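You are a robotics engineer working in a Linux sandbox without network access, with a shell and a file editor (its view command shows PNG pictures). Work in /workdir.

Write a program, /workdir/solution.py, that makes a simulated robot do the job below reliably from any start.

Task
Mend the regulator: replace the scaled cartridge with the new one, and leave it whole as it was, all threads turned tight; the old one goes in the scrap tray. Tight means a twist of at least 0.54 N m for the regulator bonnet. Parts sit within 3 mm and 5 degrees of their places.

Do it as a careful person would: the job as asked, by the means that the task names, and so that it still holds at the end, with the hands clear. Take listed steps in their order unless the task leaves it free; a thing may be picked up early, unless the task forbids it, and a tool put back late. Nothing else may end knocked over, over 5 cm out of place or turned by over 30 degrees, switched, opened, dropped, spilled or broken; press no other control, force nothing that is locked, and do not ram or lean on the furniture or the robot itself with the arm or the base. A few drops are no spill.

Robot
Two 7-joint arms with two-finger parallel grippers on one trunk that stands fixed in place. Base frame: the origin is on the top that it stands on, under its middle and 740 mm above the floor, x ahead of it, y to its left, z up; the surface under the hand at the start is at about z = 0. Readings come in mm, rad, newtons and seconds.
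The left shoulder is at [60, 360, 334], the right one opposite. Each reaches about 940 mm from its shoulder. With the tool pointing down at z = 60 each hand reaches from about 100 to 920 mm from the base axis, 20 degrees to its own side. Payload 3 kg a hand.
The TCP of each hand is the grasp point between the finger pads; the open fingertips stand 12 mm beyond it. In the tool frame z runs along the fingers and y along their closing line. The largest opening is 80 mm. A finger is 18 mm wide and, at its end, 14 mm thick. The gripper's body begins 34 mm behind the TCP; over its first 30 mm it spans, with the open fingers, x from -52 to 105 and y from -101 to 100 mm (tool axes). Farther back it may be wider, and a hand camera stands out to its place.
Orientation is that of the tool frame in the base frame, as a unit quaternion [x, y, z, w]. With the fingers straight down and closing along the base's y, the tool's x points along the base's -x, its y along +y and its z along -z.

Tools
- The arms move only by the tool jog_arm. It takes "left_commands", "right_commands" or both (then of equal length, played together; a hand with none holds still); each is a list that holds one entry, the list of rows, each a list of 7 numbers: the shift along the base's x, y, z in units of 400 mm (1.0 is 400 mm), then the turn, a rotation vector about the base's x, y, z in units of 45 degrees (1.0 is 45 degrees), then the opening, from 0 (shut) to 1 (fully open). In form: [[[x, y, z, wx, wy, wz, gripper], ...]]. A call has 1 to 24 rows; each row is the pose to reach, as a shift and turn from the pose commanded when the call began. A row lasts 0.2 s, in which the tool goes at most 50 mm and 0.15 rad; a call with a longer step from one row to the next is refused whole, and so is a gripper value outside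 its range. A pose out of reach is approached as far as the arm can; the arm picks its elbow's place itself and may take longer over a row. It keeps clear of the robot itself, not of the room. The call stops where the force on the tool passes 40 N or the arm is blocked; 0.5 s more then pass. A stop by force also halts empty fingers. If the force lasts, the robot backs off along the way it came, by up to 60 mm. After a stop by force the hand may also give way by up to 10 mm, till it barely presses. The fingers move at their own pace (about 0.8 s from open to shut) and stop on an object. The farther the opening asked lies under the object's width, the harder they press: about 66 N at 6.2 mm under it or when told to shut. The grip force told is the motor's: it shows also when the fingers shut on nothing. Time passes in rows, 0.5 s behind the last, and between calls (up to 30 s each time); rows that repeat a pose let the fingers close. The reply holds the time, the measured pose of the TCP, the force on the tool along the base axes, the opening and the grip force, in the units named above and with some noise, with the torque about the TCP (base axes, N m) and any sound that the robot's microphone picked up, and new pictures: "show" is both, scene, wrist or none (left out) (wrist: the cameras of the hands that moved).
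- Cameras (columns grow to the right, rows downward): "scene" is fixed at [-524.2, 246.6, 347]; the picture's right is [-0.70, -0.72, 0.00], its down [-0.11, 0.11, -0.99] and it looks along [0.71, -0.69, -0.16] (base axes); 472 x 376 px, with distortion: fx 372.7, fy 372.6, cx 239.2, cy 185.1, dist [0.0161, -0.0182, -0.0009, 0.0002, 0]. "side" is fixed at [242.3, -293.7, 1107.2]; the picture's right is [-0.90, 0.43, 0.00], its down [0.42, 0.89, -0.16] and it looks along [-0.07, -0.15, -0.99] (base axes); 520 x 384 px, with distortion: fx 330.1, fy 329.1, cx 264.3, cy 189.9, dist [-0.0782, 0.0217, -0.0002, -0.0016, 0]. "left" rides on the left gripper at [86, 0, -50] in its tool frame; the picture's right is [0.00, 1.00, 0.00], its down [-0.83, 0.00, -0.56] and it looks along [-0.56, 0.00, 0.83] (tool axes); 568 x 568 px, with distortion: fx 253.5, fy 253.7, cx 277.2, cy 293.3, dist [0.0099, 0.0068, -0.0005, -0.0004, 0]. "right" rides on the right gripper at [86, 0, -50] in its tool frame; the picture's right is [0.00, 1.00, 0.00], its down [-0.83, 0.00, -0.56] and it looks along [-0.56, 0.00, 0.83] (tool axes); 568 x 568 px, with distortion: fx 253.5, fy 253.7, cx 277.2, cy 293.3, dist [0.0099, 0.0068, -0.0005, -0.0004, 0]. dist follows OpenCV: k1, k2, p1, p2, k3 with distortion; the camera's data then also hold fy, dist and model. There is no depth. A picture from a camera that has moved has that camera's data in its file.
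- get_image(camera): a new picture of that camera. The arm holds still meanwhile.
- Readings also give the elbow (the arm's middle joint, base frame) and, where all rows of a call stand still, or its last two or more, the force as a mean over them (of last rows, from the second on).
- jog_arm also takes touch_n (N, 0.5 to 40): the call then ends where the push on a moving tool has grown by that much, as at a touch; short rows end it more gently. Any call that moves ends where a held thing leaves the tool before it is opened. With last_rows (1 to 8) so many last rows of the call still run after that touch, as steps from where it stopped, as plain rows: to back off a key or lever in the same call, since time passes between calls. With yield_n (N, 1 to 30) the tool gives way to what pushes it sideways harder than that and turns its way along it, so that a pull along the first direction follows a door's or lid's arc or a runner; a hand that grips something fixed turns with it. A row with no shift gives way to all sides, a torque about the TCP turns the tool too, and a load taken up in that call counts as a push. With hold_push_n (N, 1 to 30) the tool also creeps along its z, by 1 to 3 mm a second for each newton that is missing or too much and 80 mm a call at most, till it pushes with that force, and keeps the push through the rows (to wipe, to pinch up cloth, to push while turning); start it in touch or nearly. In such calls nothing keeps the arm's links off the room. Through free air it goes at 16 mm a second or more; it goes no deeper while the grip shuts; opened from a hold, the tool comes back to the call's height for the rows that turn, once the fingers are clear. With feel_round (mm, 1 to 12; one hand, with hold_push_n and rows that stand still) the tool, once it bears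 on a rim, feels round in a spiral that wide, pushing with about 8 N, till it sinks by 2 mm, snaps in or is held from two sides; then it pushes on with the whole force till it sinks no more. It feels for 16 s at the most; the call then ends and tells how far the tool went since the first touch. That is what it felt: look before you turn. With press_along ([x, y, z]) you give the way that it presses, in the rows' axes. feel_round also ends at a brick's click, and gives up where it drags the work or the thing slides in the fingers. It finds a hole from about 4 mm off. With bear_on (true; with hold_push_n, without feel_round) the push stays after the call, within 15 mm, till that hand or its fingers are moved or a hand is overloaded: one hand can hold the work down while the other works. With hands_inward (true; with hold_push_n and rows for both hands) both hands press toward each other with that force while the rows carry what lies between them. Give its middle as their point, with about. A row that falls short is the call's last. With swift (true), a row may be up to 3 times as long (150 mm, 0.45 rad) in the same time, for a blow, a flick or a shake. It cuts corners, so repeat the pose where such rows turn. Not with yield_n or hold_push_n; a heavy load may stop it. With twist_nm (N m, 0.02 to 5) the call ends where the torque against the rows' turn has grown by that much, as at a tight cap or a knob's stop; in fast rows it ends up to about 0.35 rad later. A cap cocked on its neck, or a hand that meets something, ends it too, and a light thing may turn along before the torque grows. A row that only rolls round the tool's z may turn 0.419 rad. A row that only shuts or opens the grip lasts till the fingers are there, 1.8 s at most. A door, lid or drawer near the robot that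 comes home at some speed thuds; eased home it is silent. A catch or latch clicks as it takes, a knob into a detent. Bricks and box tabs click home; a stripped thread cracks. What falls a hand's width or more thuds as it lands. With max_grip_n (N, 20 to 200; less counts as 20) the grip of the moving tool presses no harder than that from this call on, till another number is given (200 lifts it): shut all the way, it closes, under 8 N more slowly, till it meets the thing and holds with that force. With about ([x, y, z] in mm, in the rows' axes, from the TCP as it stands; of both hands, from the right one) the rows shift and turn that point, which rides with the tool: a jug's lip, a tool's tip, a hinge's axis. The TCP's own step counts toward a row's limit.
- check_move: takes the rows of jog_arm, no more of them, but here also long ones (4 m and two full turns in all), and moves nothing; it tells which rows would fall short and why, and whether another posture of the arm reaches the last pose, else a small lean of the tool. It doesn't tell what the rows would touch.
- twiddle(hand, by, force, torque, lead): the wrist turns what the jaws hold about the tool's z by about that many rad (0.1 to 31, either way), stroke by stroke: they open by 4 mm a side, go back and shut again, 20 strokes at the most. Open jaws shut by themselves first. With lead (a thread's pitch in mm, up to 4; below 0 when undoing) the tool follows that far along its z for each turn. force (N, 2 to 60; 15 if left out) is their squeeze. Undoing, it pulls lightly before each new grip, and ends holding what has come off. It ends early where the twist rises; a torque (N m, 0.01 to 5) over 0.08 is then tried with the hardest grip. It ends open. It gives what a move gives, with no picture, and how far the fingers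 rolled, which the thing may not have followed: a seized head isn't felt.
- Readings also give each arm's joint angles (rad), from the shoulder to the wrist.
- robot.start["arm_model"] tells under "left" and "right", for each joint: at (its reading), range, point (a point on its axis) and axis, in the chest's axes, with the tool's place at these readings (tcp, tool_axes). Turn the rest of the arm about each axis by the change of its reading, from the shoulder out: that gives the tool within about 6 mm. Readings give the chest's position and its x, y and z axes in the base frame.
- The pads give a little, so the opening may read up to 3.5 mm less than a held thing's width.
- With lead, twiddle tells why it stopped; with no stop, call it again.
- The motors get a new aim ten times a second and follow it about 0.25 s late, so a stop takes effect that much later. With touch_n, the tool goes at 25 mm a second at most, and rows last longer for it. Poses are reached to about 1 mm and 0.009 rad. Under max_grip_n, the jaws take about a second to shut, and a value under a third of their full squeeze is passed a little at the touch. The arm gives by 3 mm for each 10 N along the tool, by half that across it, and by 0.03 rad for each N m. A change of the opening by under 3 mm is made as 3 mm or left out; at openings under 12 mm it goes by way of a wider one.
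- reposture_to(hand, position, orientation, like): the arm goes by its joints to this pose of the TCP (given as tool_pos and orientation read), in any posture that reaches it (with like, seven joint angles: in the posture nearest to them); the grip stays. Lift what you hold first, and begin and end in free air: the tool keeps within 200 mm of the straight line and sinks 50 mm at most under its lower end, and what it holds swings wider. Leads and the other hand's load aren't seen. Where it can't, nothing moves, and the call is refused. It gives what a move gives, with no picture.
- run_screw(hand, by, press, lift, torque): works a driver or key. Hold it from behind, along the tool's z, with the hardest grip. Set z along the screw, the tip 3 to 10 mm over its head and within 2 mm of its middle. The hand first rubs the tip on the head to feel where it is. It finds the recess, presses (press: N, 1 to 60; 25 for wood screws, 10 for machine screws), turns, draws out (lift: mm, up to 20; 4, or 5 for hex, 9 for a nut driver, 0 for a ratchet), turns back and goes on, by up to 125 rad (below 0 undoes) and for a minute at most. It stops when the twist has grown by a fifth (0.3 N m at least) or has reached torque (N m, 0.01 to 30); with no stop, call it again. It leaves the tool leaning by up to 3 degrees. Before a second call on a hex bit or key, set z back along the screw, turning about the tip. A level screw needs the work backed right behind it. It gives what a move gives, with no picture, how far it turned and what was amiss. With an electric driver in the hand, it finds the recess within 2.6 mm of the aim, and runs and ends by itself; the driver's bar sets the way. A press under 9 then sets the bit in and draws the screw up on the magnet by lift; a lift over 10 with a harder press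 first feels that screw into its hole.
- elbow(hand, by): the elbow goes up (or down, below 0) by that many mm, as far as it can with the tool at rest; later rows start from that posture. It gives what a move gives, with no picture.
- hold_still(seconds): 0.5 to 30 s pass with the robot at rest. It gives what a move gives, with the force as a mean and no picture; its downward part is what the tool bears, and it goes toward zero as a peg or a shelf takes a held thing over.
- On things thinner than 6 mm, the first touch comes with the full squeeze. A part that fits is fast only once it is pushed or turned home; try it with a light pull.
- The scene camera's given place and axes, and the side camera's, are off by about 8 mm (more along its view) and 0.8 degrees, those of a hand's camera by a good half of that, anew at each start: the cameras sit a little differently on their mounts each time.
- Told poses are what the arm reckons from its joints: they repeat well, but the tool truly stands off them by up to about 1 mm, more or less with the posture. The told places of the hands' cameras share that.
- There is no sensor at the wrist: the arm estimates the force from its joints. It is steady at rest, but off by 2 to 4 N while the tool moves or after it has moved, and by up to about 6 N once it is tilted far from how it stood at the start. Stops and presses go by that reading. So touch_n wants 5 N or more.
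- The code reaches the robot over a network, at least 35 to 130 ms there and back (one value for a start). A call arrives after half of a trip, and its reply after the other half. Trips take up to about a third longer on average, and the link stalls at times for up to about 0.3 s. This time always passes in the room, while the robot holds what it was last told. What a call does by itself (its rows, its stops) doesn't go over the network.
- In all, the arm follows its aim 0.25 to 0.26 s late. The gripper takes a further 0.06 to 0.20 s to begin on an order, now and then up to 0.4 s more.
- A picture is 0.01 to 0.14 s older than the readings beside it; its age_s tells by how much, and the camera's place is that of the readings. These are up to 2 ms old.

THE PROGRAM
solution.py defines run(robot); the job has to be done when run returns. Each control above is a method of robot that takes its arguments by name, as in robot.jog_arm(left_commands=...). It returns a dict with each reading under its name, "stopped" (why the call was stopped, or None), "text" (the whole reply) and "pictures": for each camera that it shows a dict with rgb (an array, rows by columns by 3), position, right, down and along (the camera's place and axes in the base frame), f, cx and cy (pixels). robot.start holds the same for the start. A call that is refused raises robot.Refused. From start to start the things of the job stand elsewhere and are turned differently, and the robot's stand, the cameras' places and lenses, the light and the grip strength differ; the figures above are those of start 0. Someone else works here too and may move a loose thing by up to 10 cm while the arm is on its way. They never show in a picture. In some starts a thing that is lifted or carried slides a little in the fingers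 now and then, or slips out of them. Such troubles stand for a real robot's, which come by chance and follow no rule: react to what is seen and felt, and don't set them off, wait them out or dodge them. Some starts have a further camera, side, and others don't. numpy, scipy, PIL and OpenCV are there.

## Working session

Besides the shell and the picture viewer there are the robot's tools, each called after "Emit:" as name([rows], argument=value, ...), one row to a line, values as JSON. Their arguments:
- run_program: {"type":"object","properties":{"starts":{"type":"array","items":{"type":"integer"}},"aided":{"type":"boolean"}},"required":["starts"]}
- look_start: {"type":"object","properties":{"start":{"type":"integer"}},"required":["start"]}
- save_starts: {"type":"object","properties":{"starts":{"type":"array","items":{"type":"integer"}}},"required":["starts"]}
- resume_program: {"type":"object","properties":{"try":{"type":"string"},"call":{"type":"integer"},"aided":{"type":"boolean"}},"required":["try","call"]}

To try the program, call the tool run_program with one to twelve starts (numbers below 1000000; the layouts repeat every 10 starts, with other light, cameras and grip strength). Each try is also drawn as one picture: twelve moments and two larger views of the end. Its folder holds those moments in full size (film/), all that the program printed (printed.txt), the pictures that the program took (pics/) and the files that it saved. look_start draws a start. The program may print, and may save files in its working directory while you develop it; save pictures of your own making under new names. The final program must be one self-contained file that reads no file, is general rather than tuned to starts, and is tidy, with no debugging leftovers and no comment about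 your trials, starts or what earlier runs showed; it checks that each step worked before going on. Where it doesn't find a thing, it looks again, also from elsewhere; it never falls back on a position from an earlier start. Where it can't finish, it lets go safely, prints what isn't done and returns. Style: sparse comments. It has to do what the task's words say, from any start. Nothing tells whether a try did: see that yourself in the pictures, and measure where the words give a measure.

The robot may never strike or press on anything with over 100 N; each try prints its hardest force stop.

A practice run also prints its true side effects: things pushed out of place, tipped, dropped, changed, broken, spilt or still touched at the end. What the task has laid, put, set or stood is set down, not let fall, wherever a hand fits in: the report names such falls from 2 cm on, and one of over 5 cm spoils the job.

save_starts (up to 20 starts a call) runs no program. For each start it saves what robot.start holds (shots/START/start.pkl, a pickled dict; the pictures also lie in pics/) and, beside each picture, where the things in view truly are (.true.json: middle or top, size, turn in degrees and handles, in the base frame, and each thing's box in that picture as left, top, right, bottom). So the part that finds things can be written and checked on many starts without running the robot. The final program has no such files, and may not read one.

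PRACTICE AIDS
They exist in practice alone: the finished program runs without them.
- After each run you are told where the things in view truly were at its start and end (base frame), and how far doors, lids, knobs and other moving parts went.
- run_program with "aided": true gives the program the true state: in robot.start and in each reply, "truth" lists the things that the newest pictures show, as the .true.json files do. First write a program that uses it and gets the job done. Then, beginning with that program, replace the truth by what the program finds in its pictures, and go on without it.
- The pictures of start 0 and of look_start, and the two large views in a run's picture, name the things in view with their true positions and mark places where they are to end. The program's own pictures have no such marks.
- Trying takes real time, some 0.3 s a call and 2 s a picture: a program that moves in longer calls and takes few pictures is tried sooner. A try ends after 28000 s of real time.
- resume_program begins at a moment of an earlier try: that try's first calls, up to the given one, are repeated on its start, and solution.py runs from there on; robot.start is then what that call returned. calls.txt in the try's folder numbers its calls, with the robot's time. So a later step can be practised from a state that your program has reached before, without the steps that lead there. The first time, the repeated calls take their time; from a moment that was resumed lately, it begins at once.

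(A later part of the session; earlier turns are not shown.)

View /workdir/runs/011_start29/film.png

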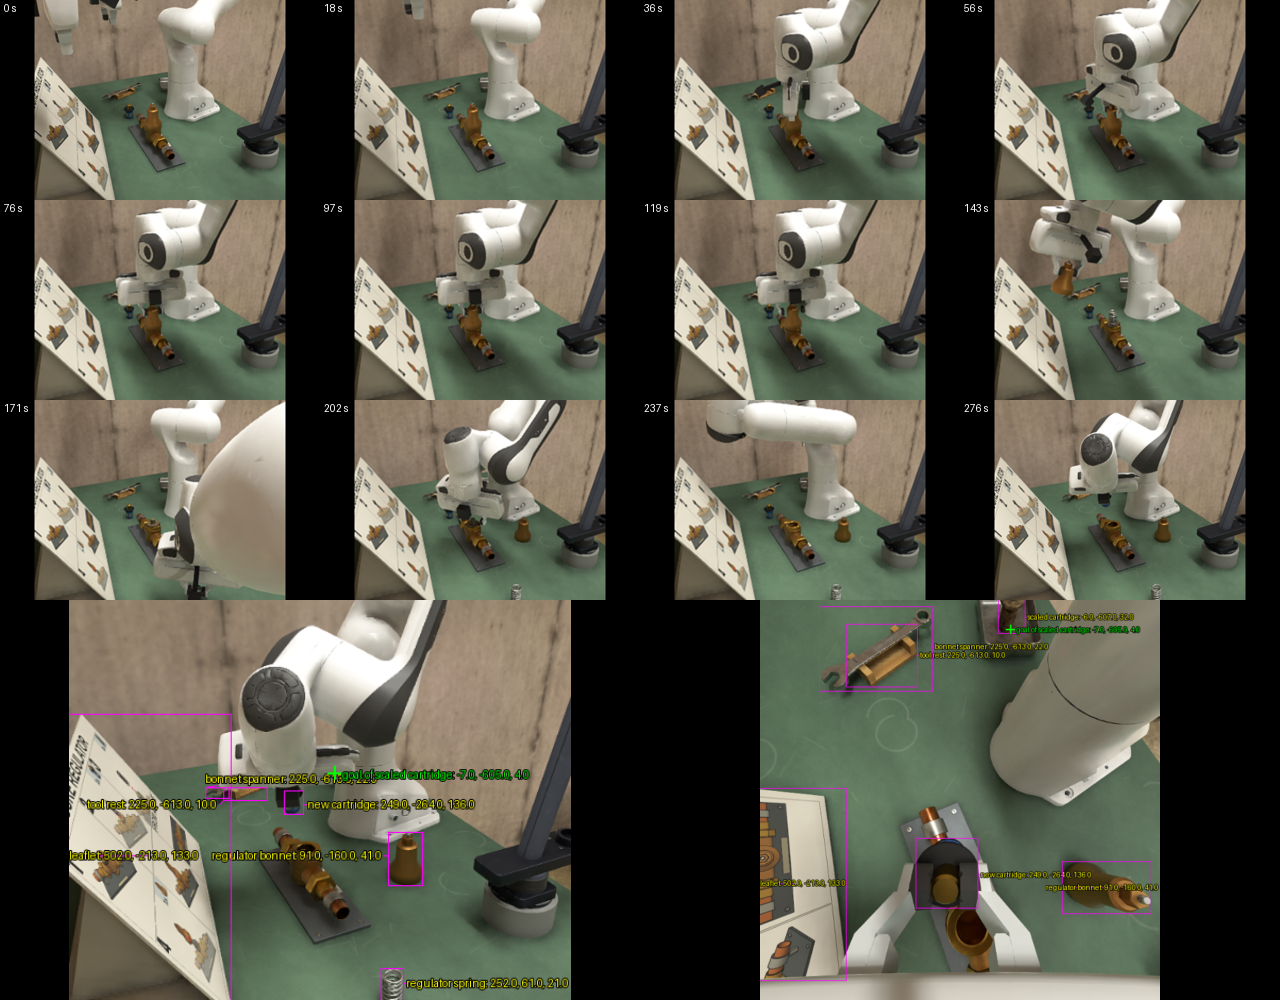

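```bash
cd /workdir; ls; ls src dev runs; wc -l src/*; cat src/a_head.py src/b_plan.py
```

```text
__pycache__
dev
pics
runs
shots
solution.py
src
start0
view
dev:
base.py
build.sh
data.py
e1.py
e2.py
e3.py
e4.py
e5.py
e6.py
geo.py
hooks.py
kin.py
lay.py
log.sh
mont.py
t_dbg.py
t_plan.py
truth_eyes.py

runs:
002_start7
003_start3
004_start3
005_start3
006_start3
007_start3
008_start3
009_start0
010_start21
010_start22
010_start23
010_start24
010_start25
010_start26
010_start27
010_start28
010_start29
011_start22
011_start23
011_start24
011_start25
011_start26
011_start27
011_start28
011_start29
011_start30
011_start31
011_start33
011_start37

src:
a_head.py
b_plan.py
c_hand.py
d_1view.py
d_2things.py
e_job.py
   61 src/a_head.py
  251 src/b_plan.py
  146 src/c_hand.py
  123 src/d_1view.py
  138 src/d_2things.py
  317 src/e_job.py
 1036 total
"""Replaces the cartridge of a pressure regulator. Lengths are in mm, angles in rad."""
from collections import namedtuple

import cv2
import numpy as np
from scipy.optimize import least_squares, minimize
from scipy.spatial.transform import Rotation

UP = np.array([0.0, 0.0, 1.0])
TURN = 2 * np.pi
HOVER = 215.0
LEAD = 2.0
TIGHT = 0.85


class Trouble(Exception):
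    """A step did not work."""


def spin(yaw):
    return Rotation.from_rotvec(np.multiply.outer(yaw, UP)).as_matrix()


def down(yaw, lean=0.0):
    """Fingers down; a positive lean lifts the camera's side of the hand."""
    return spin(yaw) @ Rotation.from_rotvec([0, lean + np.pi, 0]).as_matrix()


def wrap(angle):
    return (angle + np.pi) % TURN - np.pi


def at(xy, z):
    return np.array([xy[0], xy[1], z], float)


def norm(v):
    return np.sqrt(np.einsum('...i,...i', v, v))


def unit(v):
    return v / np.maximum(norm(v), 1e-9)[..., None]


def placed(points, pose):
    """Points of a thing's own frame in the base frame; pose is x, y, yaw."""
    return np.asarray(points, float) @ spin(pose[2]).T + at(pose, 0)


# A part is round, with profile as (height, radius) pairs. The fingers take it at the height hold, where it has this width;
# seat is its foot's height in the regulator. A stance is the rise of its axis and the height of the held point over the bench.
Part = namedtuple('Part', 'name radius height width opening hold seat profile colour stances')
BONNET = Part('bonnet', 27, 82, 33.8, 54, 56, 65, ((0.5, 26.5), (16, 27), (61, 17), (76, 9.5), (82, 3.5)), 'brass',
              ((np.pi / 2, 56), (-0.21, 18)))
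SPRING = Part('spring', 12, 42, 24.3, 48, 33, 78, ((1, 12), (41, 12)), 'grey', ((np.pi / 2, 33), (0, 12)))
OLD = Part('old cartridge', 20, 56, 14.5, 44, 53.5, 38, ((0.5, 14), (37, 20), (40, 20), (55, 7.3)), 'thing',
           ((np.pi / 2, 53.5), (0.15, 22)))
NEW = OLD._replace(name='new cartridge', colour='grey')
Place = namedtuple('Place', 'xy yaw rise z')
SEARCH = [np.array([np.cos(a), np.sin(a)]) * r for r, n in ((0, 1), (1.6, 6), (3.2, 12), (4.8, 16)) for a in np.arange(n) * TURN / n]


# Kinematics, obstacles and planning

class Arm:
    """An arm's kinematics, with balls that cover its links and its hand."""

    def __init__(self, start, name):
        model = start['arm_model'][name]
        chest, axes = np.array(start['chest position']), np.array(start['chest axes'])
        self.zero = np.array(model['at'])
        self.low, self.high = np.array(model['range']).T
        self.point = np.array(model['point']) @ axes + chest
        self.axis = unit(np.array(model['axis']) @ axes)
        self.tcp = np.array(model['tcp']) @ axes + chest
        self.tool = Rotation.from_matrix((np.array(model['tool_axes']) @ axes).T).as_matrix()
        self.cross = np.cross(np.eye(3), self.axis[:, None])
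        self.shoulder, elbow, wrist = self.point[[1, 3, 5]]
        upper = unit(self.point[2] - self.shoulder)
        fore = self.axis[4] * np.sign(self.axis[4] @ (wrist - elbow))
        side = self.axis[5] * (-1 if name == 'left' else 1)
        rods = [(1, self.shoulder - 60 * self.axis[1], self.shoulder + 60 * self.axis[1], 65, 3),
                (1, self.shoulder - 165 * UP, self.shoulder - 100 * UP, 68, 2),
                (2, self.shoulder + 90 * upper, self.shoulder + 225 * upper, 62, 3),
                (3, elbow - 55 * self.axis[3], elbow + 55 * self.axis[3], 60, 3),
                (4, wrist - 310 * fore, wrist - 215 * fore, 60, 3),
                (5, wrist - 160 * fore + 65 * side, wrist - 60 * fore + 85 * side, 42, 3),
                (5, wrist + 80 * side, wrist, 52, 3)]
        hand = [(6, (0, 0, -242), (0, 0, -142), 50, 3), (7, (0, 0, -110), (0, 0, -110), 48, 1),
                (7, (0, -68, -80), (0, 68, -80), 33, 5),
                (7, (-11, -82, -54), (-11, 82, -54), 20, 7), (7, (11, -82, -54), (11, 82, -54), 20, 7),
                (7, (48, 0, -72), (86, 0, -56), 22, 3), (7, (-33, 0, -56), (-33, 0, -56), 21, 1),
                (7, (0, -38, -22), (0, 38, -22), 15, 2), (7, (0, -32, 0), (0, 32, 0), 13, 2),
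                (7, (0, 0, 0), (0, 0, 32), 27, 2)]
        rods += [(link, self.tcp + self.tool @ a, self.tcp + self.tool @ b, r, n) for link, a, b, r, n in hand]
        self.link = np.concatenate([[link] * n for link, _, _, _, n in rods])
        self.ball = np.concatenate([np.linspace(a, b, n) for _, a, b, _, n in rods])
        self.radius = np.concatenate([[float(r)] * n for _, _, _, r, n in rods])
        from_end = np.arange(len(self.link))[::-1]
        self.load, self.finger = from_end < 2, (from_end >= 2) & (from_end < 6)
        self.pairs = np.nonzero((self.link[:, None] <= 2) & (self.link >= 5) | (self.link[:, None] == 3) & (self.link >= 6))

    def frames(self, q):
        turn = np.atleast_2d(q) - self.zero
        sin, cos = np.sin(turn)[..., None, None], np.cos(turn)[..., None, None]
        step = np.eye(3) + sin * self.cross + (1 - cos) * (self.cross @ self.cross)
        rot, shift = np.tile(np.eye(3), (len(turn), 8, 1, 1)), np.zeros((len(turn), 8, 3))
        for j in range(7):
            rot[:, j + 1] = rot[:, j] @ step[:, j]
            shift[:, j + 1] = shift[:, j] + (rot[:, j] - rot[:, j + 1]) @ self.point[j]
        return rot, shift

    def pose(self, q):
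        tcp, tool, _ = self.motion(q)
        return tcp[0], tool[0]

    def balls(self, q):
        rot, shift = self.frames(q)
        return np.einsum('nkij,kj->nki', rot[:, self.link], self.ball) + shift[:, self.link]

    def motion(self, q):
        """The tool's pose, and its motion by each joint with 300 mm counted as one rad."""
        rot, shift = self.frames(q)
        tcp = rot[:, 7] @ self.tcp + shift[:, 7]
        axis = np.einsum('nkij,kj->nki', rot[:, :7], self.axis)
        point = np.einsum('nkij,kj->nki', rot[:, :7], self.point) + shift[:, :7]
        return tcp, rot[:, 7] @ self.tool, np.concatenate([np.cross(axis, tcp[:, None] - point) / 300, axis], 2)

    def agility(self, q):
        return np.linalg.svd(self.motion(q)[2], compute_uv=False)[:, -1]

    def solve(self, q, position, orientation, rounds):
        """Least joint motion from the postures q to a pose; also gives what was left to go."""
        q = np.array(np.atleast_2d(q), float)
        for _ in range(rounds):
            tcp, tool, moves = self.motion(q)
            turn = Rotation.from_matrix(orientation @ tool.transpose(0, 2, 1)).as_rotvec()
            error = np.concatenate([(position - tcp) / 300, turn], 1)
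            step = (moves @ np.linalg.solve(moves.transpose(0, 2, 1) @ moves + 1e-4 * np.eye(6), error[..., None]))[..., 0]
            q = np.clip(q + step / np.maximum(1, 2 * abs(step).max(1))[:, None], self.low, self.high)
        return q, 300 * norm(error)


def box(pose, low, high):
    middle, half = np.add(low, high) / 2, np.subtract(high, low) / 2
    rot = spin(pose[2])

    def distance(p):
        out = abs((p - at(pose, 0)) @ rot - middle) - half
        return norm(np.maximum(out, 0)) + np.minimum(out.max(-1), 0)
    return distance


def pillar(xy, radius, top):
    def distance(p):
        side, above = norm(p[..., :2] - xy[:2]) - radius, p[..., 2] - top
        return np.hypot(np.maximum(side, 0), np.maximum(above, 0)) + np.minimum(np.maximum(side, above), 0)
    return distance


def rod(a, b, radius):
    a, along = np.array(a, float), np.subtract(b, a)

    def distance(p):
        share = np.clip((p - a) @ along / (along @ along), 0, 1)
        return norm(p - a - share[..., None] * along) - radius
    return distance


def union(*shapes):
    return lambda p: np.min([shape(p) for shape in shapes], 0)


def leaflet_shape(pose):
    body, face = box(pose, (-100, -214, 0), (100, 214, 268)), spin(pose[2]) @ [-0.892, 0, 0.451]
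    return lambda p: np.maximum(body(p), (p - at(pose, 0)) @ face - 90)


def regulator_shape(pose, top):
    return union(box(pose, (-25, -138, 0), (25, 138, 68)), pillar(pose, 29, top))


def walls_shape(pose):
    """The walls behind and beside the bench, with their pipes; pose is the regulator's."""
    return union(box(pose, (450, -3000, 0), (3000, 3000, 3000)), box(pose, (390, -3000, 580), (3000, 3000, 900)),
                 box(pose, (-3000, -3000, 0), (3000, -770, 3000)))


def stand_shape(arms):
    origin = np.zeros(3)
    feet = [box(at(arm.shoulder, 0), low, high) for arm in arms
            for low, high in (((-155, -95, 0), (75, 95, 25)), ((-150, -70, 0), (65, 70, 140)))]
    return union(pillar(origin, 56, 85), box(origin, (-112, -37, 60), (57, 37, 114)), rod((0, 0, 100), (-180, 0, 1000), 24),
                 box(origin, (-300, -130, 900), (-40, 130, 1200)), *feet)


Station = namedtuple('Station', 'q xy yaw lean sweep room')


class Planner:
    """Finds postures and joint paths for one arm that keep clear of the room and the other arm."""

    def __init__(self, arm, shapes, other, loaded=False):
        self.arm, self.shapes = arm, shapes
        self.used = ~arm.load | loaded
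        self.others = other[0].balls(other[1])[0][~other[0].load], other[0].radius[~other[0].load]
        self.random = np.random.default_rng(int(1e4 * abs(other[1]).sum()) + len(shapes))

    def room(self, q, touch=None):
        """Clearance of the postures q. At work the hand may be low, and near the things named in touch."""
        arm = self.arm
        balls = arm.balls(q)
        hand = arm.link == 7
        gap = np.where(hand & (touch is not None), np.inf, balls[..., 2] - 75)
        for name, shape in self.shapes.items():
            gap = np.minimum(gap, np.where(hand & (name in (touch or ())), np.inf, shape(balls)))
        centres, radii = self.others
        squares = (balls ** 2).sum(-1)[..., None] + (centres ** 2).sum(-1) - 2 * balls @ centres.T
        gap = np.minimum(gap, (np.sqrt(abs(squares)) - radii).min(-1) - 10)
        gap = (gap - arm.radius - np.where(arm.link < 6, 12, 0))[:, self.used & (arm.link > 1)].min(1)
        a, b = arm.pairs
        own = (norm(balls[:, a] - balls[:, b]) - arm.radius[a] - arm.radius[b])[:, self.used[b]].min(1)
        limits = np.minimum(q - arm.low, arm.high - q).reshape(-1, 7).min(1)
        return np.minimum.reduce([gap, own, 250 * limits])

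    def follow(self, q, poses, touch, agility=0.07):
        """Clearance along straight moves through the poses, and the postures at their end."""
        room = self.room(q, touch)
        for position, orientation in poses:
            ahead, miss = self.arm.solve(q, position, orientation, 4)
            jump = abs(ahead - q).max(1)
            room = np.minimum.reduce([room, self.room(ahead, touch), 200 - 200 * miss, 200 * (0.9 - jump),
                                      250 * (self.arm.agility(ahead) - agility)])
            q = ahead
        return room, q

    def seeds(self, position, count):
        arm = self.arm
        q = self.random.normal([0, 0, 0, 2.2, 0, 1.2, -0.8], [0.9, 0.7, 0.9, 0.5, 0.9, 0.5, 1.5], (count, 7))
        aim = position - arm.shoulder
        q[:, 0] += np.arctan2(aim[1], aim[0]) * np.sign(arm.axis[0, 2])
        return np.clip(q, arm.low + 0.1, arm.high - 0.1)

    def best(self, near, position, orientation, judge, enough):
        """Evolves postures and yaws for a position; gives the best one's yaw, and what judge said of it."""
        arm, random = self.arm, self.random
        q = np.vstack([self.seeds(position, 260), near + random.normal(0, 0.2, (60, 7))])
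        yaw = random.uniform(-np.pi, np.pi, len(q))
        pool = []
        for spread, rounds in ((0.3, 25), (0.2, 9), (0.12, 7), (0.06, 6), (0, 6)):
            q, miss = arm.solve(q, position, orientation(yaw), rounds)
            q, yaw = q[miss < 0.5], yaw[miss < 0.5]
            if len(q):
                room, end = judge(q, yaw)
                merit = np.minimum(room, enough) + 0.05 * np.minimum(room, 90) - 2.5 * norm((end - near) * [1, 1, 1, 1, 1, 1, 0.4])
                pool = sorted(pool + list(zip(merit, q, yaw, room, end)), key=lambda entry: -entry[0])[:24]
            if not pool:
                return 0.0, -np.inf, near
            parents = [pool[i % len(pool)] for i in range(96)]
            q = np.array([entry[1] for entry in parents]) + random.normal(0, spread, (96, 7))
            yaw = np.array([entry[2] for entry in parents]) + random.normal(0, spread, 96)
        return pool[0][2:]

    def station(self, near, xy, z, touch=(), lean=0.0, sweep=0.0):
        """A posture over xy from which the hand can go straight down to z and turn by half of sweep either way."""
        def judge(q, yaw):
            room, top = self.follow(q, [(at(xy, h), down(yaw, lean)) for h in np.linspace(z, HOVER, 5)[1:]], touch)
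            for way in (-0.5, 0.5) if sweep else ():
                turns = way * np.linspace(0, sweep, int(sweep / 0.7) + 2)[1:]
                room = np.minimum(room, self.follow(q, [(at(xy, z), down(yaw + t)) for t in turns], touch)[0])
            return np.minimum(room, self.room(top)), top
        yaw, room, q = self.best(near, at(xy, z), lambda yaw: down(yaw, lean), judge, 35)
        return Station(q, np.array(xy[:2], float), yaw, lean, sweep, room)

    def free(self, a, b, margin):
        return self.room(np.linspace(a, b, int(abs(b - a).max() / 0.04) + 2)).min() >= margin

    def path(self, start, goal):
        """Joint waypoints from start to goal, found by two trees that grow toward each other."""
        ends = self.room(np.array([start, goal])).min()
        for margin, tries in ((min(32, ends - 1), 150), (min(20, ends - 3), 300), (min(8, ends - 6), 1000)):
            if self.free(start, goal, margin):
                return [goal]
            trees = [[[start]], [[goal]]]
            for n in range(tries):
                grown, other = trees[n % 2], trees[1 - n % 2]
                aim = start + self.random.uniform() * (goal - start) + self.random.normal(0, 0.3 + n / 600, 7)
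                branch = self.grow(grown, np.clip(aim, self.arm.low, self.arm.high), margin)
                if branch:
                    meeting = self.grow(other, branch[-1], margin)
                    if meeting and np.allclose(meeting[-1], branch[-1]):
                        way = branch + meeting[-2::-1]
                        return self.shorten(way[::-1] if n % 2 else way, margin)
        raise Trouble('no clear path for the arm')

    def grow(self, tree, aim, margin):
        branch = tree[np.argmin(norm(np.array([branch[-1] for branch in tree]) - aim))]
        line = np.linspace(branch[-1], aim, int(abs(aim - branch[-1]).max() / 0.04) + 2)
        reach = np.cumprod(self.room(line) >= margin).sum()
        if reach < min(4, len(line)):
            return None
        tree.append(branch + [line[reach - 1 if reach == len(line) else reach - 2]])
        return tree[-1]

    def shorten(self, way, margin):
        dense = np.vstack([np.linspace(a, b, 4, endpoint=False) for a, b in zip(way, way[1:])] + [way[-1]])
        short, i = [], 0
        while i < len(dense) - 1:
            i = next((j for j in range(len(dense) - 1, i + 1, -1) if self.free(dense[i], dense[j], margin)), i + 1)
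            short.append(dense[i])
        return short
```

```bash
cd /workdir; cat src/c_hand.py src/e_job.py
```

```text
# Moving a hand

class Refusal(Trouble):
    """The robot did not take a call."""


class Lost(Trouble):
    """The held part has left the fingers."""


class Hand:
    """One arm with its gripper and camera; readings is shared by both and always holds the latest reply."""

    def __init__(self, robot, name, readings):
        self.robot, self.name, self.readings = robot, name, readings
        self.arm = Arm(robot.start, name)
        self.opening, self.aim, self.aim_rot = min(self.gap, 80), self.pos, self.rot
        self.part = None
        camera = robot.start['pictures'][name]
        self.camera_place = (camera['position'] - self.pos) @ self.rot
        self.camera_axes = np.array([camera[key] for key in ('right', 'down', 'along')]) @ self.rot
        self.mount = np.zeros(6)
        self.rest = None

    def read(self, key):
        return np.array(self.readings[f'{self.name}_{key}'], float)

    pos = property(lambda self: self.read('tool_pos'))
    rot = property(lambda self: Rotation.from_quat(self.read('orientation')).as_matrix())
    yaw = property(lambda self: np.arctan2(-self.rot[0, 1], self.rot[1, 1]))
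    q = property(lambda self: self.read('joint angles'))
    gap = property(lambda self: float(self.read('finger_gap')))
    force = property(lambda self: self.read('force'))
    twist = property(lambda self: self.read('ft_torque')[2])

    def call(self, control, **arguments):
        try:
            reply = getattr(self.robot, control)(**arguments)
        except self.robot.Refused as refusal:
            raise Refusal(f'a move was refused ({refusal})')
        self.readings.update(reply)
        if reply['stopped']:
            self.aim, self.aim_rot = self.pos, self.rot
        if self.part and self.gap < self.part.width - 6:
            part, self.part = self.part, None
            raise Lost(f'the {part.name} slipped out of the fingers')
        return reply['stopped']

    def jog(self, shifts, turns, **options):
        """Rows of shifts and turns from the aim, which is the pose last commanded; gives the reason of a stop."""
        rows = [[*map(float, shift / 400), *map(float, turn / (np.pi / 4)), self.opening / 80] for shift, turn in zip(shifts, turns)]
        self.aim = self.aim + shifts[-1]
        self.aim_rot = Rotation.from_rotvec(turns[-1]).as_matrix() @ self.aim_rot
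        return self.call('jog_arm', **{f'{self.name}_commands': [rows]}, **options)

    def tie_aim(self):
        """Without a load the hand stands within a hair of its aim."""
        self.aim = np.clip(self.aim, self.pos - 0.7, self.pos + 0.7)
        turn = Rotation.from_matrix(self.aim_rot @ self.rot.T).as_rotvec()
        self.aim_rot = Rotation.from_rotvec(np.clip(turn, -0.007, 0.007)).as_matrix() @ self.rot

    def shift(self, by, turn=(0, 0, 0), step=35.0, turn_step=0.13, **options):
        count = int(max(norm(np.array(by, float)) / step, norm(np.array(turn, float)) / turn_step)) + 1
        for first in range(0, count, 22):
            shares = np.arange(1, min(22, count - first) + 1) / count
            shares = np.append(shares, shares[-1])
            stopped = self.jog(np.outer(shares, by), np.outer(shares, turn), **options)
            if stopped:
                return stopped
        return None

    def toward(self, position, orientation, **options):
        return self.shift(position - self.aim, Rotation.from_matrix(orientation @ self.aim_rot.T).as_rotvec(), **options)

    def go(self, position, orientation, within=2.0, **options):
        """A straight move through free air."""
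        for _ in range(3):
            stopped = self.toward(position, orientation, **options)
            if stopped:
                raise Trouble(f'the {self.name} hand was stopped on its way ({stopped})')
            self.tie_aim()
            if norm(position - self.aim) < within:
                return
        if norm(position - self.aim) > 3:
            raise Trouble(f'the {self.name} hand did not reach its aim')

    def feel(self, position, orientation, force=6.0, step=4.0, expected=np.inf):
        """Goes down until it touches at the expected height, or twice at another; False if the way was free."""
        for _ in range(6):
            if not self.toward(position, orientation, step=step, touch_n=force):
                return False
            if abs(self.pos[2] - expected) < 1.8:
                break
            expected, step = self.pos[2], 1.5
            self.aim[:2] = position[:2]
            self.shift(2.5 * UP)
        return True

    def set_opening(self, opening):
        self.opening = float(min(opening, 80))
        if opening:
            self.part = None
        self.jog(np.zeros((3, 3)), np.zeros((3, 3)))

    def grip(self, part):
        self.set_opening(0)
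        if abs(self.gap - part.width) > 3:
            self.set_opening(part.opening)
            raise Trouble(f'the fingers did not find the {part.name}')
        self.part = part

    def travel(self, planner, goal):
        """Goes by the joints along a planned path, and plans again where the arm has strayed from it."""
        for _ in range(5):
            last = self.q
            for corner in planner.path(last, goal):
                count = int(max(abs(corner - last)[:6].max() / 0.6, abs(corner - last)[6] / 1.2)) + 1
                if not all(self.step(planner, q) for q in np.linspace(last, corner, count + 1)[1:]):
                    break
                last = corner
            if norm(self.pos - self.arm.pose(goal)[0]) < 5 and abs(self.q - goal).max() < 0.7:
                return
        raise Trouble(f'the {self.name} arm did not keep to its path')

    def step(self, planner, q):
        position, orientation = self.arm.pose(q)
        try:
            stopped = self.call('reposture_to', hand=self.name, position=position.tolist(), like=q.tolist(),
                                orientation=Rotation.from_matrix(orientation).as_quat().tolist())
        except Refusal:
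            # Close to the robot itself only plain moves are taken.
            poses = [self.arm.pose(between) for between in np.linspace(self.q, q, 4)[1:]]
            if planner.follow(self.q, poses, None, -1)[0][0] < -5:
                raise
            for pose in poses:
                self.go(*pose)
        else:
            if stopped:
                raise Trouble(f'the {self.name} arm was stopped on its way ({stopped})')
            self.aim, self.aim_rot = position, orientation
        return abs(self.q - q).max() < 0.35

    def picture(self):
        return View(self.robot.get_image(camera=self.name)['pictures'][self.name], self)


# The job

class Job:
    def __init__(self, robot):
        self.robot = robot
        readings = dict(robot.start)
        self.hands = [Hand(robot, name, readings) for name in ('right', 'left')]
        self.shapes = {'stand': stand_shape([hand.arm for hand in self.hands])}
        self.regulator = self.tray = None
        self.places = {}
        self.main = self.strokes = self.axis = None

    def other(self, hand):
        return self.hands[hand is self.hands[0]]

    def planner(self, hand, other_at_rest=False):
        other = self.other(hand)
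        return Planner(hand.arm, self.shapes, (other.arm, other.rest if other_at_rest else other.q), bool(hand.part))

    def note(self, part, xy):
        """Records where a part stands on the bench; None when it has been taken from there."""
        self.places[part] = xy
        self.shapes.pop(part.name, None)
        if xy is not None:
            self.shapes[part.name] = pillar(xy, part.radius, part.height)

    def note_regulator(self, top):
        self.shapes['regulator'] = regulator_shape(self.regulator, top)

    def note_tray(self, pose):
        self.tray = pose
        self.shapes['tray'] = box(pose, (-66, -51, 0), (66, 51, 26))

    def choose_rest(self, hand):
        planner, best = self.planner(hand), -np.inf
        for angle in (1.0, 0.6, 0.2, -0.2):
            position = at(hand.arm.shoulder, 440) + spin(angle * np.sign(hand.arm.shoulder[1])) @ [390, 0, 0]
            _, room, q = planner.best(hand.q, position, down, lambda q, yaw: (planner.room(q), q), 40)
            merit = min(room, 40) + min(norm(position[:2] - self.regulator[:2]), 600) / 20
            if merit > best:
                hand.rest, best = q, merit

    def retire(self, hand):
        if abs(hand.q - hand.rest).max() > 0.35:
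            hand.travel(self.planner(hand), hand.rest)

    def station(self, hand, xy, z, touch, lean=0.0, sweep=0.0, near=None):
        return self.planner(hand, True).station(hand.q if near is None else near, xy, z, touch, lean, sweep)

    def visit(self, hand, station):
        if station.room < 3:
            raise Trouble('a place is out of the clear reach of the arm')
        self.retire(self.other(hand))
        hand.travel(self.planner(hand), station.q)

    def descend(self, hand, station, xy, z, touch, yaw=None):
        """Goes from over a station down to z, if the arm stays clear on the way."""
        orientation = down(station.yaw if yaw is None else yaw, station.lean)
        way = [(position, orientation) for position in np.linspace(hand.pos, at(xy, z), 5)]
        if self.planner(hand).follow(hand.q, way, touch)[0][0] < 0:
            raise Trouble('the way down is not clear')
        hand.go(at(xy, z), orientation, within=0.6)

    def rise(self, hand):
        hand.go(at(hand.aim, max(hand.pos[2], HOVER)), hand.aim_rot, within=5)

    def choose_main(self):
        """The arm and the stroke that turn the bonnet best."""
        for sweep, needed in ((2.6, 25), (1.8, 20), (1.2, 14), (0.8, 8), (0.5, 3)):
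            options = [(self.station(hand, self.regulator, BONNET.seat + BONNET.hold, ['regulator'], sweep=sweep), hand) for hand in self.hands]
            self.strokes, self.main = max(options, key=lambda option: min(option[0].room, 45))
            if self.strokes.room >= needed:
                return
        raise Trouble('neither arm can turn the bonnet')

    def choose_carrier(self, *ends):
        """The arm and the lean that serve both ends of a transfer; each end is its places, height and neighbour."""
        best = (-np.inf,)
        for lean in (0.0, 0.25, -0.35, 0.45):
            for hand in (self.main, self.other(self.main)):
                stations = []
                for places, z, touch in ends:
                    options = []
                    for xy in places:
                        options.append(self.station(hand, xy, z, touch, lean, near=stations[0].q if stations else None))
                        if options[-1].room > 25:
                            break
                    stations.append(max(options, key=lambda station: station.room))
                    if stations[-1].room < 0:
                        break
                room = min(station.room for station in stations)
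                if room > 20:
                    return hand, stations
                if room > best[0]:
                    best = room, hand, stations
        return best[1:] if best[0] > 5 else None

    def choose_spot(self, part, hands):
        """A free place on the mat near the regulator where these hands can set a part down."""
        spots = self.eyes.free_spots(self.regulator)
        taken = [xy for xy in self.places.values() if xy is not None] + [self.tray[:2]]
        spots = [xy for xy in spots if min(norm(xy - other) for other in taken) > 135]
        near_things = union(*self.shapes.values())
        spots.sort(key=lambda xy: norm(xy - self.regulator[:2]) / 3 - min(near_things(at(xy, 110)), 130))
        tried = []
        for xy in spots:
            if len(tried) < 14 and all(norm(xy - station.xy) > 45 for station in tried):
                tried.append(min((self.station(hand, xy, part.hold, []) for hand in hands), key=lambda station: station.room))
                if tried[-1].room > 22:
                    break
        if not tried:
            raise Trouble(f'no free place for the {part.name}')
        return max(tried, key=lambda station: station.room).xy

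    def set_down(self, hand, station, floor=0.0, touch=()):
        part, orientation = hand.part, down(station.yaw, station.lean)
        self.descend(hand, station, station.xy, floor + part.hold + 25, touch)
        if not hand.feel(at(station.xy, floor + part.hold - 14), orientation, step=3, expected=floor + part.hold):
            raise Trouble(f'the {part.name} did not meet the bench')
        xy = hand.pos[:2]
        hand.set_opening(part.opening)
        self.note(part, xy)
        self.rise(hand)

    def park(self, hand, xy):
        station = self.station(hand, xy, hand.part.hold, [])
        self.visit(hand, station)
        hand.picture()
        self.set_down(hand, station)

    def pick(self, hand, part, station):
        """Takes a part from the bench, wherever it is seen to stand by now."""
        hand.set_opening(part.opening)
        for _ in range(6):
            self.visit(hand, station)
            xy = self.eyes.locate(hand, part, station.xy)
            if norm(xy - station.xy) < 15:
                self.descend(hand, station, xy, part.height + 35, [part.name])
                xy = self.eyes.locate(hand, part, xy)
            self.note(part, xy)
            if norm(xy - station.xy) < 15:
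                break
            self.rise(hand)
            station = self.station(hand, xy, part.hold, [part.name], station.lean)
        else:
            raise Trouble(f'the {part.name} does not stay where it is seen')
        orientation = down(station.yaw, station.lean)
        hand.go(at(xy, part.height + 20), orientation, within=0.6)
        if hand.feel(at(xy, part.hold + 4 * abs(station.lean)), orientation, 8):
            raise Trouble(f'the fingers met something over the {part.name}')
        hand.grip(part)
        self.note(part, None)
        self.rise(hand)

    def reach_into_regulator(self, hand, part, station, yaw=None):
        hand.set_opening(part.opening)
        self.visit(hand, station)
        if not hand.calibrated:
            self.eyes.calibrate(hand, station)
        z = part.seat + part.hold + 4 * abs(station.lean)
        self.descend(hand, station, self.axis, part.seat + part.height + 22, ['regulator'])
        if hand.feel(at(self.axis, z), down(station.yaw, station.lean), 8):
            raise Trouble(f'the fingers met something over the {part.name}')

    def swing(self, hand, yaw, z):
        """Turns the open hand round the bonnet."""
        hand.tie_aim()
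        hand.go(at(self.axis, z), down(yaw), turn_step=0.14)

    def unscrew(self):
        hand, strokes = self.main, self.strokes
        self.reach_into_regulator(hand, BONNET, strokes)
        z, grips = hand.pos[2], []
        for yaw in (0.5, -0.5):
            self.swing(hand, strokes.yaw + yaw * min(strokes.sweep, 1.6), z)
            hand.grip(BONNET)
            grips.append((hand.rot[:2, 1], hand.pos[:2]))
            hand.set_opening(BONNET.opening)
        for stroke in range(int(6 * TURN / strokes.sweep)):
            self.centre(grips)
            self.swing(hand, strokes.yaw - strokes.sweep / 2, z)
            hand.grip(BONNET)
            grips.append((hand.rot[:2, 1], hand.pos[:2]))
            lift = LEAD * strokes.sweep / TURN
            if hand.shift((lift + 1.5) * UP, strokes.sweep * UP, turn_step=0.25 if stroke else 0.1):
                raise Trouble('the bonnet does not turn')
            grips.append((hand.rot[:2, 1], hand.pos[:2]))
            z += lift
            if (stroke + 1) * strokes.sweep > 2 * TURN and not hand.shift(12 * UP, step=1.5, touch_n=7):
                self.swing_up(hand)
                return
            hand.set_opening(BONNET.opening)
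        raise Trouble('the bonnet does not come off')

    def swing_up(self, hand):
        self.rise(hand)
        self.note_regulator(SPRING.seat + SPRING.height)

    def centre(self, grips):
        """Shut fingers stand evenly about the bonnet, which tells where its axis is along their closing line."""
        lines = np.array([line for line, _ in grips])
        offsets = np.array([line @ (xy - self.axis) for line, xy in grips])
        self.axis = self.axis + np.linalg.solve(lines.T @ lines + 0.02 * np.eye(2), lines.T @ offsets)

    def lift_spring(self):
        hand = self.main
        self.reach_into_regulator(hand, SPRING, self.station(hand, self.axis, SPRING.seat + SPRING.hold, ['regulator']))
        hand.grip(SPRING)
        self.rise(hand)
        self.note_regulator(OLD.seat + OLD.height)

    def tray_places(self):
        return placed([(0, 0, 0), (28, 0, 0), (-28, 0, 0), (0, 14, 0), (0, -14, 0)], self.tray)[:, :2]

    def scrap_old(self):
        choice = self.choose_carrier(([self.axis], OLD.seat + OLD.hold, ['regulator']), (self.tray_places(), 4 + OLD.hold, ['tray']))
        hand, (source, goal) = choice
        self.reach_into_regulator(hand, OLD, source)
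        hand.grip(OLD)
        if hand.shift(50 * UP, step=3):
            raise Trouble('the old cartridge does not come out')
        self.rise(hand)
        self.note_regulator(78)
        hand.picture()
        self.visit(hand, goal)
        self.eyes.locate_tray(hand, self.tray)
        self.set_down(hand, goal, 4, ['tray'])

    def fit(self, hand, station, blocked, seated, yaw=None, force=6.0):
        """Lowers the held part until its foot is at the height seated; where it lands at blocked, feels round."""
        part = hand.part
        orientation = down(station.yaw if yaw is None else yaw, station.lean)
        self.descend(hand, station, self.axis, blocked + part.hold + 14, ['regulator'], yaw)
        hand.picture()
        for offset in SEARCH:
            xy = self.axis + offset
            hand.go(at(xy, hand.pos[2]), orientation, within=0.5)
            hand.feel(at(xy, seated + part.hold - 13), orientation, force, 2.5, seated + part.hold)
            if hand.pos[2] - part.hold < (blocked + seated) / 2:
                return
            hand.shift(4 * UP)
        raise Trouble(f'the {part.name} does not go in')

    def fit_new(self):
        hand, (source, goal) = self.choose_carrier(([self.places[NEW]], NEW.hold, [NEW.name]), ([self.axis], NEW.seat + NEW.hold, ['regulator']))
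        if not hand.calibrated:
            self.visit(hand, goal)
            self.eyes.calibrate(hand, goal)
        self.pick(hand, NEW, source)
        self.visit(hand, goal)
        self.fit(hand, goal, 74, NEW.seat, force=28)
        hand.set_opening(NEW.opening)
        self.rise(hand)
        self.note_regulator(NEW.seat + NEW.height)

    def fit_spring(self):
        hand = self.main
        self.pick(hand, SPRING, self.station(hand, self.places[SPRING], SPRING.hold, [SPRING.name]))
        station = self.station(hand, self.axis, SPRING.seat + SPRING.hold, ['regulator'])
        self.visit(hand, station)
        self.fit(hand, station, 93, SPRING.seat)
        hand.set_opening(SPRING.opening)
        self.rise(hand)
        self.note_regulator(SPRING.seat + SPRING.height)

    def fit_bonnet(self):
        hand, strokes = self.main, self.strokes
        self.pick(hand, BONNET, self.station(hand, self.places[BONNET], BONNET.hold, [BONNET.name]))
        self.visit(hand, strokes)
        self.fit(hand, strokes, 89, 71)
        self.note_regulator(BONNET.seat + BONNET.height + 6)

    def screw_on(self):
        hand, strokes = self.main, self.strokes
        z = hand.pos[2]
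        for _ in range(int(6 * TURN / strokes.sweep)):
            slack = hand.twist
            turn = wrap(hand.yaw - strokes.yaw) + strokes.sweep / 2
            before = hand.yaw
            stopped = hand.shift(-(LEAD * turn / TURN + 0.7) * UP, -turn * UP, turn_step=0.16, twist_nm=0.3)
            while stopped and hand.twist - slack < TIGHT and wrap(hand.yaw - strokes.yaw) > -strokes.sweep / 2:
                hand.shift((0, 0, 0), -0.04 * UP)
            tight = hand.twist - slack >= TIGHT
            z -= LEAD * ((before - hand.yaw + 0.2) % TURN - 0.2) / TURN
            hand.set_opening(BONNET.opening)
            if tight:
                self.rise(hand)
                return
            self.swing(hand, strokes.yaw + strokes.sweep / 2, z)
            hand.grip(BONNET)
        raise Trouble('the bonnet does not get tight')

    def run(self):
        self.eyes.survey()
        self.axis = self.regulator[:2]
        for hand in self.hands:
            self.choose_rest(hand)
        self.choose_main()
        self.retire(self.other(self.main))
        spot = self.choose_spot(BONNET, [self.main])
        self.unscrew()
        self.park(self.main, spot)
        spot = self.choose_spot(SPRING, [self.main])
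        self.lift_spring()
        self.park(self.main, spot)
        self.scrap_old()
        self.fit_new()
        self.fit_spring()
        self.fit_bonnet()
        self.screw_on()
        self.retire(self.main)


def run(robot):
    Job(robot).run()
```

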